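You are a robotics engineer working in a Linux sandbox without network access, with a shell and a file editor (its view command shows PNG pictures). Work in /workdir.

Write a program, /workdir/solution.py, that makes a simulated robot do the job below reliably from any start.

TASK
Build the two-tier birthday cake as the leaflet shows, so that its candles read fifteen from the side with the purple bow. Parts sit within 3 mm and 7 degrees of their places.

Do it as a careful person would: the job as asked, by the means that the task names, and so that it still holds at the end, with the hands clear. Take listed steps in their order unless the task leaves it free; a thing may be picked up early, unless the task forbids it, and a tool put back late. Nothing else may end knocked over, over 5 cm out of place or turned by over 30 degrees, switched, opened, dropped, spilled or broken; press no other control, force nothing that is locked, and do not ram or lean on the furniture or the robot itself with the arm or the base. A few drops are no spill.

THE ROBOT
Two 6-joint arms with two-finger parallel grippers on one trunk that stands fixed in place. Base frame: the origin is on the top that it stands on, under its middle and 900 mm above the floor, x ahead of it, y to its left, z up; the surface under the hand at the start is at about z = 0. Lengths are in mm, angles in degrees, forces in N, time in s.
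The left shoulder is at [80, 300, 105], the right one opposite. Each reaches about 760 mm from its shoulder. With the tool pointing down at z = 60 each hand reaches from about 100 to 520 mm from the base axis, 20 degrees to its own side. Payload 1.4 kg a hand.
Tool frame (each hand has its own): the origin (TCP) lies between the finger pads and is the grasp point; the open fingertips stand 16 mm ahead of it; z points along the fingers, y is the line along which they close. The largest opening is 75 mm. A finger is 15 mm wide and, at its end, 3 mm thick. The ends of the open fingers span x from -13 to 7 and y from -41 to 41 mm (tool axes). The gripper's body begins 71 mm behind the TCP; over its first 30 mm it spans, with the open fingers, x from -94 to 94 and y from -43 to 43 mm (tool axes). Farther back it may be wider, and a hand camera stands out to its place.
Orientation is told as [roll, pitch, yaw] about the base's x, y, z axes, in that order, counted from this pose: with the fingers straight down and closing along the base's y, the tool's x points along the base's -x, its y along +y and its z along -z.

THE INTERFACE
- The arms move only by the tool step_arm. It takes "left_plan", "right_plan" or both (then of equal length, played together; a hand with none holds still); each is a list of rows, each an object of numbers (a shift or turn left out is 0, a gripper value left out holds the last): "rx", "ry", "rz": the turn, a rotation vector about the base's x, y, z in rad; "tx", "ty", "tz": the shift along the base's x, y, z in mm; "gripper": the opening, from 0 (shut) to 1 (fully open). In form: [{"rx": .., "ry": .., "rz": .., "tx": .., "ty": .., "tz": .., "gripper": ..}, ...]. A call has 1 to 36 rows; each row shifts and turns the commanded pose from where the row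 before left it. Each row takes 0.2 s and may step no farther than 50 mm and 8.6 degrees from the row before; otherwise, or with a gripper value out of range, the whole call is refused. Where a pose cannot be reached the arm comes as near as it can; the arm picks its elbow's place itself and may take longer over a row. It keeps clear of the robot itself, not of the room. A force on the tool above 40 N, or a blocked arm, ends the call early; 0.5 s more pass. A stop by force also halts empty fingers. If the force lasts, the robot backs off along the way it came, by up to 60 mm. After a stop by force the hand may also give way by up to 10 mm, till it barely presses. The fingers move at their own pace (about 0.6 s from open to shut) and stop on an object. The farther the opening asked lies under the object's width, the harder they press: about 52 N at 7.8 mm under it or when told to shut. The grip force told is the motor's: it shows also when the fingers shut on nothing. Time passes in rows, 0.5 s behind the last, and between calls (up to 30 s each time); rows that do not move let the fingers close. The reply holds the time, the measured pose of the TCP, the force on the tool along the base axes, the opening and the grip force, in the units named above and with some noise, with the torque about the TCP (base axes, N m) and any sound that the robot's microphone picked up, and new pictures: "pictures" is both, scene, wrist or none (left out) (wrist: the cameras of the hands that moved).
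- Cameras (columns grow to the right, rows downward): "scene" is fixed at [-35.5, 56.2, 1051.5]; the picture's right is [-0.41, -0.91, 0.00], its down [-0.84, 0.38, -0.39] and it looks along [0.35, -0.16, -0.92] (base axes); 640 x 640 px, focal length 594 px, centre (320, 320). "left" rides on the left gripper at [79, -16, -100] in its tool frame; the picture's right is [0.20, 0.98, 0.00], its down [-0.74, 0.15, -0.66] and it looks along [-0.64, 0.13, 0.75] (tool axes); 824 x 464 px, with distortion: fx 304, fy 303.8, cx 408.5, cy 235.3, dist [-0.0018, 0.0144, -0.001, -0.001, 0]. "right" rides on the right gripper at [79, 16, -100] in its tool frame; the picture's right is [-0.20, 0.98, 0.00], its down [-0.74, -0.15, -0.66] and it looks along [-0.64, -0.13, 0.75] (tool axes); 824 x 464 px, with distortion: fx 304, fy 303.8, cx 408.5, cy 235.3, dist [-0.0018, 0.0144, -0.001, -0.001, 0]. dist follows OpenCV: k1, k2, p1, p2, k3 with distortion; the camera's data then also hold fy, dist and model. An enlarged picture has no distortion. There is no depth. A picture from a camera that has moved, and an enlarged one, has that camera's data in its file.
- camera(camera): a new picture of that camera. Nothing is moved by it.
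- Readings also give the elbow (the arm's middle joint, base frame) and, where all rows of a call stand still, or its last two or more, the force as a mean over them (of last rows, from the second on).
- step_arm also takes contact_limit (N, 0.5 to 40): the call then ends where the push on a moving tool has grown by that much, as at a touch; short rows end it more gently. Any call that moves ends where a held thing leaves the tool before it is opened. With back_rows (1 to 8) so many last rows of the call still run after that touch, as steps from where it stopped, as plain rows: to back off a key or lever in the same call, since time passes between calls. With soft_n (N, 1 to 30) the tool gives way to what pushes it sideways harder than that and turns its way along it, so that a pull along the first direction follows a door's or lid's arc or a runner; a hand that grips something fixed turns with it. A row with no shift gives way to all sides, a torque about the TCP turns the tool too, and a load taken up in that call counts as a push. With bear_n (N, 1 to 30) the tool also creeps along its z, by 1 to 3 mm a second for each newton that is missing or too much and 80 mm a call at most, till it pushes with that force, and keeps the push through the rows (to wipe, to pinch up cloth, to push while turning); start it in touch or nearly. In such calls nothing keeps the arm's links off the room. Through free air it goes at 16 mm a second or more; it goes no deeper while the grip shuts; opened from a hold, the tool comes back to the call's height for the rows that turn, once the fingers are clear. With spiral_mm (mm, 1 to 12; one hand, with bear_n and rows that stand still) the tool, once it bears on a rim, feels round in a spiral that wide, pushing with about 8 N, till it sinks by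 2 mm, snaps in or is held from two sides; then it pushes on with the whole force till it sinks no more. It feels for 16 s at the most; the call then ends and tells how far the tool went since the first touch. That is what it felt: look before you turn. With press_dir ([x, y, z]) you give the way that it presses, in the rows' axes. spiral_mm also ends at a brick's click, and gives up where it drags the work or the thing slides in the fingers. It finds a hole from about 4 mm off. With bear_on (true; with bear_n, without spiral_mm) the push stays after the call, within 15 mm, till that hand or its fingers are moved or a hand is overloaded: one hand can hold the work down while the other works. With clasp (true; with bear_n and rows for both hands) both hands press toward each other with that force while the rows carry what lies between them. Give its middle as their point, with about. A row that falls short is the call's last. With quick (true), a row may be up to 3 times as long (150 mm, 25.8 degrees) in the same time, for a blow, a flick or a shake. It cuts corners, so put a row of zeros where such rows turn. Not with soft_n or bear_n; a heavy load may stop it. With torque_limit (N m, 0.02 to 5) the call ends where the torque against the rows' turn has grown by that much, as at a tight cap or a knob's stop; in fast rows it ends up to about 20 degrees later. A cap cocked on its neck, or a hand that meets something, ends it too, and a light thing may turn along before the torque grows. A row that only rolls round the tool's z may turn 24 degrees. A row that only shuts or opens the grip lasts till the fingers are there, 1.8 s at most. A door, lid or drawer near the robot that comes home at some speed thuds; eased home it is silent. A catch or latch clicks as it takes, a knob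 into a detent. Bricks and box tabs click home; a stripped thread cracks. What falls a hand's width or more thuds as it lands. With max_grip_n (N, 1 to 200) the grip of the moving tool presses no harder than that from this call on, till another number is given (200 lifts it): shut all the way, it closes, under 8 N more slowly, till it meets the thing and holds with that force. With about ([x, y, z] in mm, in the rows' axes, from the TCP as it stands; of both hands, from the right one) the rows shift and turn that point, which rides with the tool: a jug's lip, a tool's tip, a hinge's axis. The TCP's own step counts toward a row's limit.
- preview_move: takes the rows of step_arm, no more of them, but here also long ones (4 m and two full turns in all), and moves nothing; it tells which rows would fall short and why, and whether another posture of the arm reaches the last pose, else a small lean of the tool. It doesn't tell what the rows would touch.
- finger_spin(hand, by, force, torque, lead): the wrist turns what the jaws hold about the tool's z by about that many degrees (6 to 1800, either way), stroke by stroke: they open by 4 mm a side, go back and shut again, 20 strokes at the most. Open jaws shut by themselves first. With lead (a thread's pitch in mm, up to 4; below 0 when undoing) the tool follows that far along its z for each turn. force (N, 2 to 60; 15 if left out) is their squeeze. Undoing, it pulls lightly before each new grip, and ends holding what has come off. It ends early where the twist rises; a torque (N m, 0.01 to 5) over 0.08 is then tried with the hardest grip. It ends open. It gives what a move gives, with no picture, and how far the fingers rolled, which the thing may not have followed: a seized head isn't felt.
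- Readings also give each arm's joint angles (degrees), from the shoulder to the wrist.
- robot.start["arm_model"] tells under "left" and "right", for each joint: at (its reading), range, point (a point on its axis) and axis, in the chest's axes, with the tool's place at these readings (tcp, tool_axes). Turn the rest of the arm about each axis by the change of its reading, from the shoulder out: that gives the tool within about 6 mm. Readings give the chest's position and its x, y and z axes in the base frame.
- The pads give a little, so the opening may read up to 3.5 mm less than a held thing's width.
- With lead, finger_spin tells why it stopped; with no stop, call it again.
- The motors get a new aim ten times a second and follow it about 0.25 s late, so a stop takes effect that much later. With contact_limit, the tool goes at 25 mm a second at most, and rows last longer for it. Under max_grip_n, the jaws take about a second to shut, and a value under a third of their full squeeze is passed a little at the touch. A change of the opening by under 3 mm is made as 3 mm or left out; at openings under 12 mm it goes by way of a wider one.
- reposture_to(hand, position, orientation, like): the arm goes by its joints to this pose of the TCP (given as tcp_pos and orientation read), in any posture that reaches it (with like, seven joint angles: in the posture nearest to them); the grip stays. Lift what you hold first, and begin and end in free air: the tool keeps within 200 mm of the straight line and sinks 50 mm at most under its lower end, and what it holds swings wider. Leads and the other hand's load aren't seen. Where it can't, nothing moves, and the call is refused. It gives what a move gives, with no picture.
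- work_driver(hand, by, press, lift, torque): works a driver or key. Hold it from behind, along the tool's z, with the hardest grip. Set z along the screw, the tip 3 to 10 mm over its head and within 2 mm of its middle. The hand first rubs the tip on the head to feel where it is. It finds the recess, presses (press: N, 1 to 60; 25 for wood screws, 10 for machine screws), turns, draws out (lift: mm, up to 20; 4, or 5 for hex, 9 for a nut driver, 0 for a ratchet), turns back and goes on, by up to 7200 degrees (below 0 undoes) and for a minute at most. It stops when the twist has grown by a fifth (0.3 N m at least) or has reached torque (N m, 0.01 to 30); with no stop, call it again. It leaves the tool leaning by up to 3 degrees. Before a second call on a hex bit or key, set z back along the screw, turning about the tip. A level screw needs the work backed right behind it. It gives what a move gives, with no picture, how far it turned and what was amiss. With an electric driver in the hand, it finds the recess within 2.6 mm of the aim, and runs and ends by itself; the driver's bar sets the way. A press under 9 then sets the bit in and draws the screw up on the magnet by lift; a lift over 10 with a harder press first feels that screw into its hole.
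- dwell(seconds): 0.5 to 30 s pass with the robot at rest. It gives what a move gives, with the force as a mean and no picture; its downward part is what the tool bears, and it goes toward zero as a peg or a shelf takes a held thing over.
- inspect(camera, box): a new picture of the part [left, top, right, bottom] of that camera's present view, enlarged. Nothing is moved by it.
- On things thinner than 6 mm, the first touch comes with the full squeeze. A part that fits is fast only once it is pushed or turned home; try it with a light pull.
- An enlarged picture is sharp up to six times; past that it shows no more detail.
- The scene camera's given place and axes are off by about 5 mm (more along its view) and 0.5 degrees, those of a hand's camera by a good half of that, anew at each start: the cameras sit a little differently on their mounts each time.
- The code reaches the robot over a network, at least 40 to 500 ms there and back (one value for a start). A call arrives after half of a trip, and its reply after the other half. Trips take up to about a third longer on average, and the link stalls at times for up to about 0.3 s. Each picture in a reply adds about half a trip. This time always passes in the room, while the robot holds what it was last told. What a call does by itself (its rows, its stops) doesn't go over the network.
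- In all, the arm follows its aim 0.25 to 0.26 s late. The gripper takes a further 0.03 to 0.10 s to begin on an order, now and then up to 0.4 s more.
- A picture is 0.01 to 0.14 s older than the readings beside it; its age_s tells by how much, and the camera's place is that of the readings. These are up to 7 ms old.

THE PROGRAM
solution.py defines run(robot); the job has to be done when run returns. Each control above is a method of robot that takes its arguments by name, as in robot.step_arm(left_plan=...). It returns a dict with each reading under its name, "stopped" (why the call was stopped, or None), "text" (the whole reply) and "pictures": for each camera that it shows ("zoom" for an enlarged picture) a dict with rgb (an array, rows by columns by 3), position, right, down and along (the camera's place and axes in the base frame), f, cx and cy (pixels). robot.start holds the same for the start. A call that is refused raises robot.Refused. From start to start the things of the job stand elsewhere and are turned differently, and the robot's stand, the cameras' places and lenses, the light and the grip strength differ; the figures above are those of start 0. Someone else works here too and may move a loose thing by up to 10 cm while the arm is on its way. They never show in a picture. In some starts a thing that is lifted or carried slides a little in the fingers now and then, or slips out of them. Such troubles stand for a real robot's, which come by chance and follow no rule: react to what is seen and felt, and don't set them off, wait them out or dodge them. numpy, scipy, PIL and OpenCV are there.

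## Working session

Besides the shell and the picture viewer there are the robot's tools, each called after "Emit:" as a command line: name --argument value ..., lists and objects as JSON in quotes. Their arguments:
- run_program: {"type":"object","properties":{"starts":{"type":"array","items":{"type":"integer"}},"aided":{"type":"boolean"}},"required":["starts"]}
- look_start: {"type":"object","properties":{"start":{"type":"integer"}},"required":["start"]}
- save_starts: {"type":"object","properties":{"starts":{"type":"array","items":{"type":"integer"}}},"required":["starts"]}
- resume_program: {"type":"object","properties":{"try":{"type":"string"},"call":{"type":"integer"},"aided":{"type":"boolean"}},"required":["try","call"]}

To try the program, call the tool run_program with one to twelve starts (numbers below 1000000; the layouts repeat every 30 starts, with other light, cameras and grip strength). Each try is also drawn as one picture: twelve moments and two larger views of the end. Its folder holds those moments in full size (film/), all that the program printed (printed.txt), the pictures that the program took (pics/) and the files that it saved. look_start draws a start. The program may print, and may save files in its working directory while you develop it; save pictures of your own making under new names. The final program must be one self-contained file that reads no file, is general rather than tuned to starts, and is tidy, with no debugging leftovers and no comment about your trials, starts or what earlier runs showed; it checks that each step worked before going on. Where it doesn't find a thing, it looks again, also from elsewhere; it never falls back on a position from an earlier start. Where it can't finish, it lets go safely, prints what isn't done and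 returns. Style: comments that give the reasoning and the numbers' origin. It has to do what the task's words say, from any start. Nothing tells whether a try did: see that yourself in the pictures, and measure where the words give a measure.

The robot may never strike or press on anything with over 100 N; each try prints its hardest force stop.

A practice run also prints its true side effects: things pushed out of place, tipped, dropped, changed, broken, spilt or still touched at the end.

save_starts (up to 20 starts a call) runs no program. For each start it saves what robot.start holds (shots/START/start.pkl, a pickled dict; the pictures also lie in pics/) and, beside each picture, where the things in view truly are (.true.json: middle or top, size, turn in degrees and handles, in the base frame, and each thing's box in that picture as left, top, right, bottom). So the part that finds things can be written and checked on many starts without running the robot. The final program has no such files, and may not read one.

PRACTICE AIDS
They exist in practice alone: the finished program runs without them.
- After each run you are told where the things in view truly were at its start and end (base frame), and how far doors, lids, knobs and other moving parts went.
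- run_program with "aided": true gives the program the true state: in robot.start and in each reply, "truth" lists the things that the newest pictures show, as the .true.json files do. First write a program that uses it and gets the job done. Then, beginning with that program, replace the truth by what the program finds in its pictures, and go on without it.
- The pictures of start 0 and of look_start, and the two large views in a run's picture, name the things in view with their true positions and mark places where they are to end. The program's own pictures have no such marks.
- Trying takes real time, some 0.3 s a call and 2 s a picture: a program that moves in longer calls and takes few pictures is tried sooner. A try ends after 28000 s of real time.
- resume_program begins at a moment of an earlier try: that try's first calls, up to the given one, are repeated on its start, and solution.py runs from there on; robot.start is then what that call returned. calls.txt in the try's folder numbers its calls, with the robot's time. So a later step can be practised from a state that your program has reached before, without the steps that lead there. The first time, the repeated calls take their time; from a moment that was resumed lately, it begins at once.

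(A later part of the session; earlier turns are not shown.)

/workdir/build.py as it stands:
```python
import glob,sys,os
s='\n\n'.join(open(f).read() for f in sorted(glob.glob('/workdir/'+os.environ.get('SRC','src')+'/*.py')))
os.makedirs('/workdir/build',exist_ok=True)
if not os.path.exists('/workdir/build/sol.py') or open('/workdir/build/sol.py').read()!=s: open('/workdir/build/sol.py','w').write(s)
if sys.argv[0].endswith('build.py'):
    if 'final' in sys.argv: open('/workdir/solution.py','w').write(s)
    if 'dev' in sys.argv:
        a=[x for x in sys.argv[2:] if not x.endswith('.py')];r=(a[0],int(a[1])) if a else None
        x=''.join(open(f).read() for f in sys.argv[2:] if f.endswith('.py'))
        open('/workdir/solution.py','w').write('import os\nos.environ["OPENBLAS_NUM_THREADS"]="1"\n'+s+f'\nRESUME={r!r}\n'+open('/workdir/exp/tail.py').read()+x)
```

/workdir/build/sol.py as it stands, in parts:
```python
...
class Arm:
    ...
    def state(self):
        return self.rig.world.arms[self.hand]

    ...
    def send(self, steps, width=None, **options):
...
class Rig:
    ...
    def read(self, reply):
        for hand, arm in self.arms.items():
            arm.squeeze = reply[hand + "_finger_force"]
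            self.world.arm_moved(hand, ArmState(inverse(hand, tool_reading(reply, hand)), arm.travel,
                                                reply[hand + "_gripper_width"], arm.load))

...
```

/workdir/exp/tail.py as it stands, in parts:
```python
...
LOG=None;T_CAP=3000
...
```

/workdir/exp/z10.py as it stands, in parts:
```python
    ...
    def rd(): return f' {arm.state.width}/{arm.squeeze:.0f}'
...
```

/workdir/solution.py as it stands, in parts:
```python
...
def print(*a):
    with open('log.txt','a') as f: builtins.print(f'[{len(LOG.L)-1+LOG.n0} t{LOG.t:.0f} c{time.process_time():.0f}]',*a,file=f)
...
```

```bash
cd /workdir; cat > exp/z9.py <<'EOF'
def run(robot):
    T=[robot.start['time']];f=open('log.txt','w')
    def go(w=None,n=1,row=None,**k):
        rows=[dict(row or {'tx':0})]+[{'tx':0}]*(n-1)
        if w is not None: rows[0]['gripper']=w/75
        r=robot.step_arm(right_plan=rows,**k);d=r['time']-T[0];T[0]=r['time'];go.r=r;go.w=r['right_gripper_width']
        return f" {r['right_gripper_width']}/{r['right_finger_force']:.0f}{f'@{d:.1f}' if w is not None or k else ''}{'!' if r['stopped'] else ''}"
    for k in range(9):
        go(20,22 if k else 1,max_grip_n=200);go(15)
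        a,b=[(11.1,9.0),(11.7,9.2),(11.1,9.4)][k%3]
        t=f'a{a} b{b}'+go(a)+go()+' |'+go(b)+go()+go()+go()
        print(t,file=f,flush=True);print(t)
        if '!' in t or go.w<8.8: break
EOF
cp exp/z9.py solution.py
```

```text
(no output)
```

Emit:
resume_program --try "040_start220" --call 37 --aided true

```text
start 220: the program ran to its end; ended at 96 s after 8 calls; force stops 0; side effects: cake top tier is still touched; picture: runs/046_start220/film.png
truly, at the start (base frame, mm): large pink cake middle [283.0, -143.0, 40.0], turned -91.0 degrees; white cake pillar middle [322.0, 282.0, 57.0], turned -163.0 degrees; white cake pillar middle [426.0, 272.0, 21.0], turned 6.0 degrees; white cake pillar middle [284.0, 265.0, 20.0], turned -46.0 degrees; white cake pillar middle [388.0, 78.0, 57.0], turned -44.0 degrees; red rose pick middle [571.0, 302.0, 11.0], turned 61.0 degrees; red rose pick middle [317.0, 210.0, 34.0], turned 175.0 degrees; yellow rose pick middle [439.0, 315.0, 15.0], turned -160.0 degrees; yellow rose pick middle [661.0, 126.0, 22.0], turned -72.0 degrees; small pink cake middle [335.0, -439.0, 73.0], turned -90.0 degrees; purple five candle middle [190.0, -448.0, 44.0], turned -90.0 degrees; gold crown topper middle [163.0, -526.0, 45.0], turned -157.0 degrees; water bottle cap middle [381.0, 315.0, 7.0], turned -87.0 degrees; leaflet middle [548.0, -220.0, 133.0], turned -90.0 degrees; dark trimmings board middle [418.0, 155.0, 22.0], turned -90.0 degrees; dark tier board middle [290.0, -458.0, 15.0], turned -90.0 degrees
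truly, at the end (base frame, mm): large pink cake middle [283.0, -143.0, 40.0], turned -91.0 degrees; white cake pillar middle [322.0, 282.0, 57.0], turned -163.0 degrees; white cake pillar middle [426.0, 272.0, 21.0], turned 6.0 degrees; white cake pillar middle [284.0, 265.0, 20.0], turned -46.0 degrees; white cake pillar middle [388.0, 78.0, 57.0], turned -44.0 degrees; red rose pick middle [571.0, 302.0, 11.0], turned 61.0 degrees; red rose pick middle [317.0, 210.0, 34.0], turned 175.0 degrees; yellow rose pick middle [439.0, 315.0, 15.0], turned -160.0 degrees; yellow rose pick middle [661.0, 126.0, 22.0], turned -72.0 degrees; small pink cake middle [335.0, -439.0, 73.0], turned -90.0 degrees; purple one candle middle [190.0, -373.0, 44.0], turned -90.0 degrees; purple five candle middle [190.0, -448.0, 44.0], turned -90.0 degrees; gold crown topper middle [163.0, -526.0, 45.0], turned -157.0 degrees; dark tier board middle [290.0, -458.0, 15.0], turned -90.0 degrees; leaflet middle [548.0, -220.0, 133.0], turned -90.0 degrees; purple mug middle [641.0, -575.0, 46.0], turned -36.0 degrees
a11.1 b9.0 11.3/4@1.4 11.3/2! | 9.6/20@1.1 12.2/0! 9.9/9 9.6/7
```

```bash
cd /workdir; python3 - <<'EOF'
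s=open('exp/z8.py').read()
i=s.index("    combos=")
s=s[:i]+'''    combos=[(12.4,7.8),(12.4,10),(15.3,12),(12.4,12),(15.3,7.8)]
    for k in range(15):
        a,L=combos[(k+s)%5]
        arm.send(np.zeros((20 if k else 1,6)),19,max_grip_n=200);arm.send(np.zeros((2,6)),a)
        t0=LOG.t;arm.send(np.zeros((1,6)));base=LOG.t-t0
        t=f'a{a} L{L}{rd()} |';t0=LOG.t
        try:
            arm.send(np.zeros((1,6)),0,max_grip_n=L);t+=rd()+f'@{LOG.t-t0-base:.1f}'
            for i in range(2): arm.send(np.zeros((1,6)),max_grip_n=6);t+=rd()
        except Setback: t+=rd()+'!'
        print('SHUT',t)
        if arm.state.width<8.4 or '!' in t: break
    print('end')
'''
open('exp/z10.py','w').write(s)
EOF
python3 build.py dev exp/z10.py
```

```text
(no output)
```

Emit:
run_program --starts '[228,229,230,220,118]' --aided true

```text
start 228: the program ran to its end; ended at 205 s after 93 calls; force stops 0; side effects: cake top tier broken; cake top tier is still touched; picture: runs/047_start228/film.png
truly, at the start (base frame, mm): large pink cake middle [298.0, -30.0, 40.0], turned -178.0 degrees; white cake pillar middle [409.0, 302.0, 33.0], turned 84.0 degrees; white cake pillar middle [465.0, 459.0, 12.0], turned -175.0 degrees; white cake pillar middle [546.0, 153.0, 57.0], turned -2.0 degrees; white cake pillar middle [325.0, 211.0, 57.0], turned -138.0 degrees; red rose pick middle [424.0, 267.0, 25.0], turned -26.0 degrees; yellow rose pick middle [313.0, 265.0, 21.0], turned -63.0 degrees; yellow rose pick middle [433.0, 181.0, 21.0], turned 33.0 degrees; small pink cake middle [320.0, -327.0, 73.0], turned -86.0 degrees; purple one candle middle [171.0, -272.0, 44.0], turned -86.0 degrees; purple five candle middle [176.0, -347.0, 44.0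], turned -86.0 degrees; gold crown topper middle [231.0, -460.0, 45.0], turned 40.0 degrees; dark trimmings board middle [418.0, 255.0, 22.0], turned -90.0 degrees; water bottle cap middle [382.0, 412.0, 7.0], turned -90.0 degrees; dark tier board middle [276.0, -350.0, 15.0], turned -86.0 degrees; leaflet middle [554.0, -144.0, 133.0], turned -92.0 degrees
truly, at the end (base frame, mm): large pink cake middle [298.0, -30.0, 40.0], turned -178.0 degrees; white cake pillar middle [409.0, 302.0, 33.0], turned 84.0 degrees; white cake pillar middle [465.0, 459.0, 12.0], turned -175.0 degrees; white cake pillar middle [546.0, 153.0, 57.0], turned -2.0 degrees; white cake pillar middle [325.0, 211.0, 57.0], turned -138.0 degrees; red rose pick middle [424.0, 267.0, 25.0], turned -26.0 degrees; red rose pick middle [617.0, 202.0, 11.0], turned -67.0 degrees; yellow rose pick middle [313.0, 265.0, 21.0], turned -63.0 degrees; small pink cake middle [319.0, -327.0, 73.0], turned -86.0 degrees; purple five candle middle [176.0, -347.0, 44.0], turned -86.0 degrees; gold crown topper middle [231.0, -460.0, 45.0], turned 40.0 degrees; dark tier board middle [276.0, -350.0, 15.0], turned -86.0 degrees; leaflet middle [554.0, -144.0, 133.0], turned -92.0 degrees; purple mug middle [592.0, -440.0, 46.0], turned -22.0 degrees; water bottle cap middle [382.0, 412.0, 7.0], turned -90.0 degrees; dark trimmings board middle [418.0, 255.0, 22.0], turned -90.0 degrees
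[93 t205 c10] end | setbacks 0

start 229: the program ran to its end; ended at 193 s after 105 calls; force stops 0; side effects: cake top tier broken; cake top tier is still touched; picture: runs/047_start229/film.png
truly, at the start (base frame, mm): large pink cake middle [305.0, -159.0, 40.0], turned -85.0 degrees; white cake pillar middle [305.0, 147.0, 57.0], turned 144.0 degrees; white cake pillar middle [552.0, 245.0, 57.0], turned 23.0 degrees; white cake pillar middle [420.0, 142.0, 57.0], turned 139.0 degrees; white cake pillar middle [305.0, 211.0, 57.0], turned 171.0 degrees; red rose pick middle [601.0, 65.0, 22.0], turned -129.0 degrees; red rose pick middle [394.0, 93.0, 34.0], turned 85.0 degrees; yellow rose pick middle [304.0, 104.0, 21.0], turned -10.0 degrees; small pink cake middle [337.0, -479.0, 73.0], turned -89.0 degrees; purple one candle middle [191.0, -416.0, 44.0], turned -89.0 degrees; purple five candle middle [192.0, -491.0, 44.0], turned -89.0 degrees; gold crown topper middle [117.0, -471.0, 14.0], turned 84.0 degrees; water bottle cap middle [382.0, 312.0, 7.0], turned -90.0 degrees; leaflet middle [548.0, -220.0, 133.0], turned -90.0 degrees; dark trimmings board middle [418.0, 155.0, 22.0], turned -90.0 degrees; dark tier board middle [292.0, -499.0, 15.0], turned -89.0 degrees
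truly, at the end (base frame, mm): large pink cake middle [305.0, -159.0, 40.0], turned -85.0 degrees; white cake pillar middle [305.0, 147.0, 57.0], turned 144.0 degrees; white cake pillar middle [552.0, 245.0, 57.0], turned 23.0 degrees; white cake pillar middle [420.0, 142.0, 57.0], turned 139.0 degrees; white cake pillar middle [305.0, 211.0, 57.0], turned 171.0 degrees; red rose pick middle [601.0, 65.0, 22.0], turned -129.0 degrees; red rose pick middle [394.0, 93.0, 34.0], turned 85.0 degrees; yellow rose pick middle [304.0, 104.0, 21.0], turned -10.0 degrees; small pink cake middle [336.0, -480.0, 73.0], turned -88.0 degrees; purple one candle middle [191.0, -416.0, 44.0], turned -89.0 degrees; purple five candle middle [192.0, -491.0, 44.0], turned -89.0 degrees; gold crown topper middle [117.0, -471.0, 14.0], turned 84.0 degrees; dark tier board middle [292.0, -499.0, 15.0], turned -89.0 degrees; leaflet middle [548.0, -220.0, 133.0], turned -90.0 degrees; purple mug middle [683.0, -567.0, 46.0], turned 7.0 degrees
[105 t193 c9] end | setbacks 0

start 230: the program ran to its end; ended at 120 s after 57 calls; force stops 0; side effects: cake top tier broken; cake top tier is still touched; picture: runs/047_start230/film.png
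truly, at the start (base frame, mm): large pink cake middle [272.0, -149.0, 40.0], turned 95.0 degrees; white cake pillar middle [387.0, -37.0, 12.0], turned 36.0 degrees; white cake pillar middle [530.0, 209.0, 57.0], turned -13.0 degrees; white cake pillar middle [296.0, 197.0, 57.0], turned -142.0 degrees; white cake pillar middle [412.0, 179.0, 57.0], turned -130.0 degrees; red rose pick middle [502.0, 3.0, 22.0], turned -87.0 degrees; yellow rose pick middle [229.0, 66.0, 11.0], turned -175.0 degrees; yellow rose pick middle [434.0, 45.0, 25.0], turned 63.0 degrees; small pink cake middle [332.0, -411.0, 73.0], turned -88.0 degrees; purple one candle middle [184.0, -353.0, 44.0], turned -88.0 degrees; purple five candle middle [187.0, -428.0, 44.0], turned -88.0 degrees; gold crown topper middle [118.0, -560.0, 14.0], turned 2.0 degrees; water bottle cap middle [382.0, 312.0, 7.0], turned -90.0 degrees; leaflet middle [558.0, -237.0, 133.0], turned -90.0 degrees; dark trimmings board middle [418.0, 155.0, 22.0], turned -90.0 degrees; dark tier board middle [288.0, -433.0, 15.0], turned -88.0 degrees
truly, at the end (base frame, mm): large pink cake middle [272.0, -149.0, 40.0], turned 95.0 degrees; white cake pillar middle [530.0, 209.0, 57.0], turned -13.0 degrees; white cake pillar middle [412.0, 179.0, 57.0], turned -130.0 degrees; yellow rose pick middle [434.0, 45.0, 25.0], turned 63.0 degrees; small pink cake middle [333.0, -411.0, 73.0], turned -87.0 degrees; purple one candle middle [184.0, -353.0, 44.0], turned -88.0 degrees; purple five candle middle [187.0, -428.0, 44.0], turned -88.0 degrees; gold crown topper middle [118.0, -560.0, 14.0], turned 2.0 degrees; dark tier board middle [288.0, -433.0, 15.0], turned -88.0 degrees; leaflet middle [558.0, -237.0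, 133.0], turned -90.0 degrees; purple mug middle [607.0, -622.0, 46.0], turned -12.0 degrees; zested lime middle [730.0, -360.0, 27.0], turned -159.0 degrees; small black dish middle [755.0, -375.0, 15.0], turned -90.0 degrees
[57 t120 c9] end | setbacks 0

start 220: the program ran to its end; ended at 231 s after 123 calls; force stops 0; side effects: cake top tier is still touched; picture: runs/047_start220/film.png
truly, at the start (base frame, mm): large pink cake middle [283.0, -143.0, 40.0], turned -91.0 degrees; white cake pillar middle [322.0, 282.0, 57.0], turned -163.0 degrees; white cake pillar middle [426.0, 272.0, 21.0], turned 6.0 degrees; white cake pillar middle [284.0, 265.0, 20.0], turned -46.0 degrees; white cake pillar middle [388.0, 78.0, 57.0], turned -44.0 degrees; red rose pick middle [571.0, 302.0, 11.0], turned 61.0 degrees; red rose pick middle [317.0, 210.0, 34.0], turned 175.0 degrees; yellow rose pick middle [439.0, 315.0, 15.0], turned -160.0 degrees; yellow rose pick middle [661.0, 126.0, 22.0], turned -72.0 degrees; small pink cake middle [335.0, -439.0, 73.0], turned -90.0 degrees; purple five candle middle [190.0, -448.0, 44.0], turned -90.0 degrees; gold crown topper middle [163.0, -526.0, 45.0], turned -157.0 degrees; water bottle cap middle [381.0, 315.0, 7.0], turned -87.0 degrees; leaflet middle [548.0, -220.0, 133.0], turned -90.0 degrees; dark trimmings board middle [418.0, 155.0, 22.0], turned -90.0 degrees; dark tier board middle [290.0, -458.0, 15.0], turned -90.0 degrees
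truly, at the end (base frame, mm): large pink cake middle [283.0, -143.0, 40.0], turned -91.0 degrees; white cake pillar middle [322.0, 282.0, 57.0], turned -163.0 degrees; white cake pillar middle [426.0, 272.0, 21.0], turned 6.0 degrees; white cake pillar middle [284.0, 265.0, 20.0], turned -46.0 degrees; white cake pillar middle [388.0, 78.0, 57.0], turned -44.0 degrees; red rose pick middle [571.0, 302.0, 11.0], turned 61.0 degrees; red rose pick middle [317.0, 210.0, 34.0], turned 175.0 degrees; yellow rose pick middle [439.0, 315.0, 15.0], turned -160.0 degrees; yellow rose pick middle [661.0, 126.0, 22.0], turned -72.0 degrees; small pink cake middle [334.0, -439.0, 73.0], turned -91.0 degrees; purple one candle middle [190.0, -373.0, 44.0], turned -90.0 degrees; purple five candle middle [190.0, -448.0, 44.0], turned -90.0 degrees; gold crown topper middle [163.0, -526.0, 45.0], turned -157.0 degrees; dark tier board middle [290.0, -458.0, 15.0], turned -90.0 degrees; leaflet middle [548.0, -220.0, 133.0], turned -90.0 degrees; purple mug middle [641.0, -575.0, 46.0], turned -36.0 degrees
[123 t231 c10] end | setbacks 0

start 118: the program ran to its end; ended at 106 s after 52 calls; force stops 0; side effects: cake top tier broken; cake top tier is still touched; picture: runs/047_start118/film.png
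truly, at the start (base frame, mm): large pink cake middle [276.0, -125.0, 40.0], turned -88.0 degrees; white cake pillar middle [313.0, 87.0, 57.0], turned 64.0 degrees; white cake pillar middle [512.0, 172.0, 57.0], turned 56.0 degrees; white cake pillar middle [299.0, 182.0, 57.0], turned 124.0 degrees; white cake pillar middle [612.0, 140.0, 12.0], turned 91.0 degrees; red rose pick middle [398.0, 214.0, 32.0], turned 96.0 degrees; red rose pick middle [409.0, 126.0, 32.0], turned 25.0 degrees; yellow rose pick middle [531.0, 338.0, 11.0], turned -179.0 degrees; yellow rose pick middle [639.0, 88.0, 15.0], turned 139.0 degrees; small pink cake middle [339.0, -407.0, 73.0], turned -90.0 degrees; purple one candle middle [194.0, -342.0, 44.0], turned -90.0 degrees; gold crown topper middle [209.0, -540.0, 45.0], turned 22.0 degrees; water bottle cap middle [382.0, 312.0, 7.0], turned -90.0 degrees; leaflet middle [555.0, -256.0, 133.0], turned -90.0 degrees; dark trimmings board middle [418.0, 155.0, 22.0], turned -90.0 degrees; dark tier board middle [294.0, -427.0, 15.0], turned -90.0 degrees
truly, at the end (base frame, mm): large pink cake middle [276.0, -125.0, 40.0], turned -88.0 degrees; white cake pillar middle [313.0, 87.0, 57.0], turned 64.0 degrees; white cake pillar middle [512.0, 172.0, 57.0], turned 56.0 degrees; white cake pillar middle [299.0, 182.0, 57.0], turned 124.0 degrees; white cake pillar middle [612.0, 140.0, 12.0], turned 91.0 degrees; red rose pick middle [398.0, 214.0, 32.0], turned 96.0 degrees; red rose pick middle [409.0, 126.0, 32.0], turned 25.0 degrees; yellow rose pick middle [531.0, 338.0, 11.0], turned -179.0 degrees; yellow rose pick middle [639.0, 88.0, 15.0], turned 139.0 degrees; small pink cake middle [339.0, -407.0, 73.0],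 turned -91.0 degrees; purple one candle middle [194.0, -342.0, 44.0], turned -90.0 degrees; purple five candle middle [194.0, -417.0, 44.0], turned -90.0 degrees; gold crown topper middle [209.0, -540.0, 45.0], turned 22.0 degrees; dark tier board middle [294.0, -427.0, 15.0], turned -90.0 degrees; leaflet middle [555.0, -256.0, 133.0], turned -90.0 degrees; purple mug middle [588.0, -621.0, 46.0], turned -26.0 degrees
[52 t106 c10] end | setbacks 0
```

```bash
cd /workdir; for d in runs/047_start*; do echo $d; grep SHUT $d/log.txt | cut -d' ' -f5-; done
```

```text
runs/047_start118
a12.4 L12 12.8/0 | 11.2/9@0.2 10.8/6 10.4/4
a15.3 L7.8 15.2/0 | 10.0/6@1.0 10.0/6 10.0/6
a12.4 L7.8 12.0/0 | 9.2/29@0.8 8.0/24 7.2/20
runs/047_start220
a12.4 L7.8 12.8/0 | 11.0/9@0.3 10.4/6 10.4/5
a12.4 L10 12.2/0 | 10.4/6@0.5 10.4/5 10.1/4
a15.3 L12 15.1/0 | 10.4/18@0.4 9.9/4 9.9/4
a12.4 L12 11.9/0 | 9.9/7@1.1 9.9/6 9.6/6
a15.3 L7.8 15.7/0 | 9.9/5@1.1 9.9/6 9.9/5
a12.4 L7.8 11.9/0 | 10.1/5@0.7 10.1/5 9.9/4
a12.4 L10 12.2/0 | 10.1/6@0.6 9.9/5 9.9/5
a15.3 L12 15.1/0 | 10.1/11@0.9 9.6/8 9.6/8
a12.4 L12 12.5/0 | 11.0/10@0.1 10.4/6 10.1/6
a15.3 L7.8 15.1/0 | 9.0/6@0.9 9.3/6 9.3/7
a12.4 L7.8 12.2/0 | 9.9/5@0.6 9.9/4 9.9/4
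a12.4 L10 12.8/0 | 9.6/6@0.8 9.6/6 9.6/6
a15.3 L12 15.4/0 | 9.6/8@1.0 9.3/7 9.3/6
a12.4 L12 12.2/0 | 10.4/12@0.2 9.9/7 9.6/6
a15.3 L7.8 15.7/0 | 9.6/5@1.0 9.6/5 9.6/4
runs/047_start228
a12.4 L12 12.0/0 | 10.1/10@0.6 9.6/7 9.6/7
a15.3 L7.8 15.6/0 | 9.6/8@0.7 9.6/7 9.6/7
a12.4 L7.8 12.5/0 | 11.0/10@0.2 10.3/6 10.1/5
a12.4 L10 12.0/0 | 10.3/6@0.8 9.8/8 9.6/7
a15.3 L12 15.6/0 | 11.0/9@0.1 10.6/6 10.1/4
a12.4 L12 12.2/0 | 10.6/12@0.2 9.8/8 9.6/6
a15.3 L7.8 15.6/0 | 9.6/7@1.1 9.6/7 9.6/6
a12.4 L7.8 12.5/0 | 11.0/9@0.2 10.3/6 10.1/5
a12.4 L10 12.0/0 | 10.1/6@0.7 9.6/8 9.6/8
a15.3 L12 15.6/0 | 10.8/8@0.4 9.4/20 7.9/3
runs/047_start229
a15.3 L7.8 15.5/0 | 9.4/3@1.2 9.5/7 9.4/6
a12.4 L7.8 12.3/0 | 10.7/9@0.2 10.0/7 9.8/5
a12.4 L10 12.7/0 | 10.8/7@0.1 10.4/5 10.1/4
a15.3 L12 15.2/0 | 10.7/12@0.2 10.0/4 10.0/4
a12.4 L12 12.1/0 | 10.3/12@0.2 9.8/4 9.8/4
a15.3 L7.8 15.7/0 | 9.9/5@0.9 9.8/4 9.8/4
a12.4 L7.8 12.7/0 | 9.9/4@0.6 9.8/4 9.8/4
a12.4 L10 12.7/0 | 10.8/6@0.2 10.4/5 10.1/4
a15.3 L12 15.0/0 | 9.1/9@0.9 9.0/8 9.0/8
a12.4 L12 12.0/0 | 10.1/12@0.2 9.5/3 9.6/3
a15.3 L7.8 15.6/0 | 8.8/11@0.9 8.5/4 8.7/5
a12.4 L7.8 12.7/0 | 10.1/4@0.2 8.5/22 7.7/18
runs/047_start230
a12.4 L7.8 12.3/0 | 9.3/2@0.8 9.0/5 9.0/5
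a12.4 L10 12.0/0 | 9.8/11@0.2 9.2/7 9.0/6
a15.3 L12 15.0/0 | 9.2/19@0.4 8.4/8 8.4/8
a12.4 L12 12.4/0 | 8.8/28@0.2 7.6/21 6.5/4
```

```bash
cd /workdir && wc -l src/*.py && cat src/f_move.py
```

```text
   180 src/a_geo.py
   238 src/b_shapes.py
   462 src/c_vision.py
   347 src/d_find.py
   180 src/e_plan.py
   231 src/e_take.py
   289 src/f_move.py
   237 src/g_look.py
   131 src/g_put.py
   289 src/h_job.py
  2584 total
# ---------------------------------------------------------------- moving

class Setback(Exception):
    """A step did not work. What follows is to look again and plan anew."""


class Astray(Setback):
    """A thing is not where or how it was thought to be."""

    def __init__(self, thing, message):
        super().__init__(message)
        self.thing = thing


# Fitted to the differences between aims and readings. A joint yields by SAG for each N m of a
# load, and by OWN_SAG for each N m of the arm's weight. It stays put till its aim is ahead by
# FRICTION, and by BINDING more for each N m that it bears.
SAG = np.array([0.7, 0.55, 0.7, 4.2, 5.0, 0]) * DEG
OWN_SAG = np.array([0, 0.03, 0.03, 0, 0.4, 0]) * DEG
FRICTION = np.array([0.36, 0.28, 0.2, 0.66, 0.58, 0.66]) * DEG
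BINDING = np.array([0, 0.12, 0.15, 0.38, 1.15, 0]) * DEG
JOINT_SETS = [list(s) for n in (1, 2, 3, 6) for s in itertools.combinations(range(6), n)]


def tool_reading(reply, hand):
    R = Rotation.from_euler("xyz", reply[hand + "_orientation"], degrees=True).as_matrix()
    return pose(reply[hand + "_tcp_pos"], R @ TOOL_DOWN)


def steps_of(poses):
    """The shifts and turns, in the base's axes, that lead from each pose to the next."""
    turns = Rotation.from_matrix(poses[1:, :3, :3] @ poses[:-1, :3, :3].transpose(0, 2, 1)).as_rotvec()
    return np.hstack([np.diff(poses[:, :3, 3], axis=0), turns])


def rows_of(steps):
    return [dict(zip(("tx", "ty", "tz", "rx", "ry", "rz"), map(float, step))) for step in steps]


def rows_needed(steps):
    """In rows of 47 mm and 8.2 degrees: a little under the interface's limits."""
    return np.maximum(np.linalg.norm(steps[:, :3], axis=1) / 47, np.linalg.norm(steps[:, 3:], axis=1) / (8.2 * DEG))


class Arm:
    """One arm: it turns wanted joint readings into rows, and makes up for the joints' friction."""

    def __init__(self, rig, hand):
        self.rig, self.hand, self.aim = rig, hand, tool_reading(rig.robot.start, hand)
        self.lead, self.travel, self.squeeze = np.zeros(6), np.zeros(6), 0.0
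        self.extra = np.zeros((2, 6))      # each joint's sag and friction beyond the model's, as learned on the spot

    @property
    def load(self):
        return sum(MASS[t.shape] for t in self.rig.world.things if t.hand == self.hand)

    @property
    def state(self):
        return self.rig.world.arms[self.hand]

    @property
    def tool(self):
        return self.rig.world.tool(self.hand)

    def send(self, steps, width=None, **options):
        for first in range(0, len(steps), 36):
            rows = rows_of(steps[first:first + 36])
            if width is not None:
                rows[0]["gripper"] = float(np.clip(width / 75, 0, 1))
            reply = self.rig.robot.step_arm(**{self.hand + "_plan": rows}, **options)
            self.rig.read(reply)
            if reply["stopped"] or "out of reach" in reply["text"]:
                self.take_bearings(reply)
                raise Setback(f"the {self.hand} arm stopped: {reply['stopped'] or 'out of reach'}")

    def take_bearings(self, reply):
        """After a stop the aim is the measured pose. After a shortfall it has to be made so."""
        self.aim, self.lead, self.extra = tool_reading(reply, self.hand), np.zeros(6), np.zeros((2, 6))
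        if not reply["stopped"]:
            self.rig.world.shunned[self.hand].append(self.state.q)
            with contextlib.suppress(self.rig.robot.Refused):
                self.rig.read(self.rig.robot.reposture_to(
                    hand=self.hand, position=reply[self.hand + "_tcp_pos"], orientation=reply[self.hand + "_orientation"],
                    like=reply[self.hand + "_joint angles"]))

    def follow(self, path, width=None):
        """Goes through readings, a row for each, with each joint's aim ahead by its friction."""
        aims, before = [], self.state.q
        for q in path:
            self.lead = np.clip(self.lead + (q - before) / (0.1 * DEG), -1, 1)
            self.travel = np.clip(self.travel + (q - before) / (0.5 * DEG), -1, 1)
            own, whole = weight_torques(q, 0), weight_torques(q, self.load)
            friction = FRICTION + BINDING * np.abs(whole) + self.extra[1]
            aim = q + friction * self.lead - SAG * (whole - own) - OWN_SAG * own + self.extra[0]
            aims.append(np.clip(aim, JOINT_MIN + DEG, JOINT_MAX - DEG))
            before = q
        poses = np.concatenate([self.aim[None], forward(self.hand, np.array(aims))])
        steps = steps_of(poses)
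        parts = np.maximum(np.ceil(rows_needed(steps)), 1).astype(int)
        self.aim = poses[-1]
        self.send(np.vstack([np.repeat(steps / parts[:, None], parts, axis=0), np.zeros((1, 6))]), width)

    def path_along(self, legs, pace=1.0):
        """A route's readings row by row, easing into and out of each leg so that no corner is cut."""
        path = []
        for leg in legs:
            count = max(1.5 * rows_needed(steps_of(forward(self.hand, leg))).max() * (len(leg) - 1),
                        np.abs(leg[-1] - leg[0]).max() / (8 * DEG))
            u = np.linspace(0, 1, int(count / pace) + 3)[1:]
            at = (u - 0.5 * np.sin(2 * np.pi * u) / (2 * np.pi)) * (len(leg) - 1)
            path.append(np.array([np.interp(at, range(len(leg)), joint) for joint in leg.T]).T)
        return np.vstack(path)

    def first_barred(self, path):
        """Asks the robot, which has its own idea of how near an arm may come to the rest of it.

        Gives the first posture that it would not reach, or None.
        """
        path = path[np.linspace(0, len(path) - 1, min(len(path), 36)).astype(int)]
        rows = rows_of(steps_of(np.concatenate([self.aim[None], forward(self.hand, path)])))
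        try:
            short = re.search(r"fall short: row (\d+)", self.rig.robot.preview_move(**{self.hand + "_plan": rows})["text"])
        except self.rig.robot.Refused:
            return None
        return path[int(short[1]) - 1] if short else None

    def readings_for(self, tool):
        """The readings at a nearby pose of the tool, with the play that the way there takes up."""
        world, q = self.rig.world, self.state.q
        for _ in range(2):
            q = world.readings_for(self.hand, tool, self.load,
                                   np.clip(self.travel + (q - self.state.q) / (0.5 * DEG), -1, 1), 1)
        return q

    def slide(self, goal, width=None, step=9.0, anyhow=False):
        """Takes the tool straight to a pose, `step` mm a row; the other arm makes way if need be.

        anyhow: for a retreat, which is made as far as the joints' limits allow.
        """
        start = self.tool
        twist = to_twist(inv(start) @ goal)
        count = int(max(np.linalg.norm(twist[:3]), 200 * np.linalg.norm(twist[3:])) / step) + 1
        path = self.readings_for(start @ from_twist(np.linspace(0, 1, count + 1)[1:, None] * twist))
        if not anyhow and joint_room(path).min() < min(joint_room(self.state.q), 0) - DEG:
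            raise Setback(f"the {self.hand} arm would pass a joint's limit")
        path = np.clip(path, JOINT_MIN + DEG, JOINT_MAX - DEG)
        if self.first_barred(path) is not None:
            with contextlib.suppress(Setback):
                self.rig.make_way(OTHER[self.hand])
        self.follow(path, width)

    def shift_joints(self, change):
        """Moves some joints a little; gives what they fell short by. The others are eased, so that they stay."""
        wanted, moved = self.state.q + change, change != 0
        self.lead = np.where(moved, np.sign(change), 0.3 * self.lead)
        self.follow([wanted])
        return (wanted - self.state.q) * moved

    def effects(self, point):
        """6 x 6: how each joint shifts a point of the tool and turns the tool, in the base's axes."""
        return joint_twists(self.hand, self.rig.world.true_joints(self.hand, self.state), pose(apply(self.tool, point[None])[0]))

    def settle(self, goal, point, weights, within, tries):
        """Corrects the tool's pose till the weighted miss of a point on it is `within` of its goal.

        A joint that is moved lands some 0.2 degrees off, so the fewest that will do are moved.
        """
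        for left in range(tries, -1, -1):
            miss = weights @ steps_of(np.array([self.tool @ pose(point), goal @ pose(point)]))[0]
            if np.linalg.norm(miss) < within or not left:
                return np.linalg.norm(miss)
            J, changes = weights @ self.effects(point), np.zeros((len(JOINT_SETS), 6))
            least, most = np.minimum(JOINT_MIN + 2 * DEG - self.state.q, 0), np.maximum(JOINT_MAX - 2 * DEG - self.state.q, 0)
            for change, joints in zip(changes, JOINT_SETS):
                change[joints] = np.linalg.solve(J[:, joints].T @ J[:, joints] + 100 * np.eye(len(joints)), J[:, joints].T @ miss)
            changes = np.clip(changes, least, most)
            expected = ((changes @ J.T - miss) ** 2).sum(1) + (0.12 * DEG) ** 2 * (changes != 0) @ (J ** 2).sum(0)
            change = changes[expected.argmin()]
            short = np.clip(self.shift_joints(change), -0.8 * DEG, 0.8 * DEG)
            self.extra = np.clip(self.extra + [0.35 * short, 0.15 * short * np.sign(change)],
                                 np.array([[-1.5], [-0.3]]) * DEG, np.array([[1.5], [0.6]]) * DEG)

    def dip(self, point, drop):
        """Lowers a point of the tool by the shoulder alone, so that the other joints' friction keeps the aim true."""
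        self.shift_joints(np.eye(6)[1] * -drop / self.effects(point)[2, 1])

    def poke(self, goal, tip, lever, within):
        """Dips a held part's tip 6 mm past its goal at a hole's mouth, from 5.5 mm above.

        What counts is the miss that is left where the shoulder's arc comes down to the goal's
        height. lever: how far from the tip a turn's error tells.
        """
        arc, mouth = self.effects(tip)[:, 1], apply(goal, tip[None])[0]
        arc = arc / arc[2]
        weights = np.diag([1, 1, 0, lever, lever, lever]) @ (np.eye(6) - np.outer(arc, np.eye(6)[2]))
        weights[2, 2] = 0.12
        self.settle(pose(mouth) @ from_twist(5.5 * arc) @ pose(-mouth) @ goal, tip, weights, within, 8)
        self.dip(tip, apply(self.tool, tip[None])[0, 2] - mouth[2] + 6)

    def open_to(self, width):
        self.send(np.zeros((2, 6)), width)

    def shut(self):
        self.send(np.zeros((6, 6)), 0, max_grip_n=25)

    def shut_gently(self):
        """Grips the small cake's dowel. That takes 4.5 N, at which it is 10 mm thick; from 7 N on it is dented.

        The limit on the force is passed at the touch, so the fingers come from close by, slowly, and
        are sent no farther than the cake bears. They hold with two thirds of the last limit. Where the
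        dowel does not give at once, it would do so later in a jerk: then the fingers begin anew.
        """
        def is_calm(order):
            self.send(np.zeros((1, 6)), **order)
            return self.state.width < 10.85 and (self.state.width > 9.4 or self.squeeze < 12)

        for _ in range(8):
            self.open_to(15.5)
            with contextlib.suppress(Setback):
                if all(map(is_calm, [{"width": 8.5, "max_grip_n": 6}, {}, {}, {}, {"max_grip_n": 9.5}, {}, {}])):
                    return
        self.open_to(15.5)

    def holds(self):
        return self.state.width > 0.8 and self.squeeze > 1.5


class Rig:
    """Both arms with their cameras, and the filter that they feed."""

    def __init__(self, robot):
        self.robot, self.arms = robot, {}
        self.world = World({hand: ArmState(inverse(hand, tool_reading(robot.start, hand)), np.zeros(6),
                                           robot.start[hand + "_gripper_width"]) for hand in HANDS})
        self.arms = {hand: Arm(self, hand) for hand in HANDS}
        self.views = [View(hand, robot.start["pictures"][hand], self.world.arms) for hand in HANDS]

    def read(self, reply):
        for hand, arm in self.arms.items():
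            arm.squeeze = reply[hand + "_finger_force"]
            self.world.arm_moved(hand, ArmState(inverse(hand, tool_reading(reply, hand)), arm.travel,
                                                reply[hand + "_gripper_width"], arm.load))

    def picture(self, hand):
        # A row that stands still lets the arm come to rest, and gives readings along with the picture.
        reply = self.robot.step_arm(**{hand + "_plan": [{"tx": 0}]}, pictures="wrist")
        self.read(reply)
        self.views = self.views[-35:] + [View(hand, reply["pictures"][hand], self.world.arms)]
        return self.views[-1]

    def space(self, hand, extra=()):
        other = OTHER[hand]
        return Space(self.world, hand, others=[self.world.arm_solids(other, self.world.arms[other]), *extra])

    def go(self, hand, q, width=None, extra=(), ask=True):
        """Takes an arm to readings q by a clear route. With `ask`, the other arm makes way if need be."""
        arm = self.arms[hand]
        level = any(t.hand == hand and t.shape is SMALL_CAKE for t in self.world.things)
        wide, alone = max(arm.state.width, width or 0), Space(self.world, hand, others=list(extra))
        start = np.clip(arm.state.q, USEFUL_MIN + 2.5 * DEG, JOINT_MAX - 2.5 * DEG)
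        for attempt in range(4):
            if ask and (attempt or self.space(hand, extra).gap(q[None], wide)[0] < alone.gap(q[None], wide, MARGIN)[0] - 2):
                self.make_way(OTHER[hand], [*extra, self.world.arm_solids(hand, ArmState(q, 0, wide))], extra)
            space = self.space(hand, extra)
            legs = (level_route(space, wide, *self.world.chain_at(hand, np.array([start, q]), space.load)[0]) if level
                    else route(space, wide, start, q))
            if legs is not None:
                path = arm.path_along(legs, 0.5 if level else 1)
                if (barred := arm.first_barred(path)) is None:
                    arm.extra = np.zeros((2, 6))
                    return arm.follow(path, width)
                self.world.shunned[hand].append(barred)
            elif attempt or not ask:
                break
        self.world.shunned[hand] += [q] * ask
        raise Setback(f"no clear route for the {hand} arm")

    def make_way(self, hand, clear_of=(), extra=()):
        """Parks an empty hand, farther out if the first place is too near to these solids."""
        state = self.world.arms[hand]
        park = PARKS[hand][Space(self.world, hand, others=list(clear_of)).gap(PARKS[hand], state.width, 50).argmax()]
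        if not any(t.hand == hand for t in self.world.things) and np.abs(state.q - park).max() > 5 * DEG:
            self.go(hand, park, extra=extra, ask=False)

    def stand_back(self):
        """Parks both hands. One may be in the other's way, so each has two goes."""
        for hand in HANDS * 2:
            with contextlib.suppress(Setback):
                self.make_way(hand)
```

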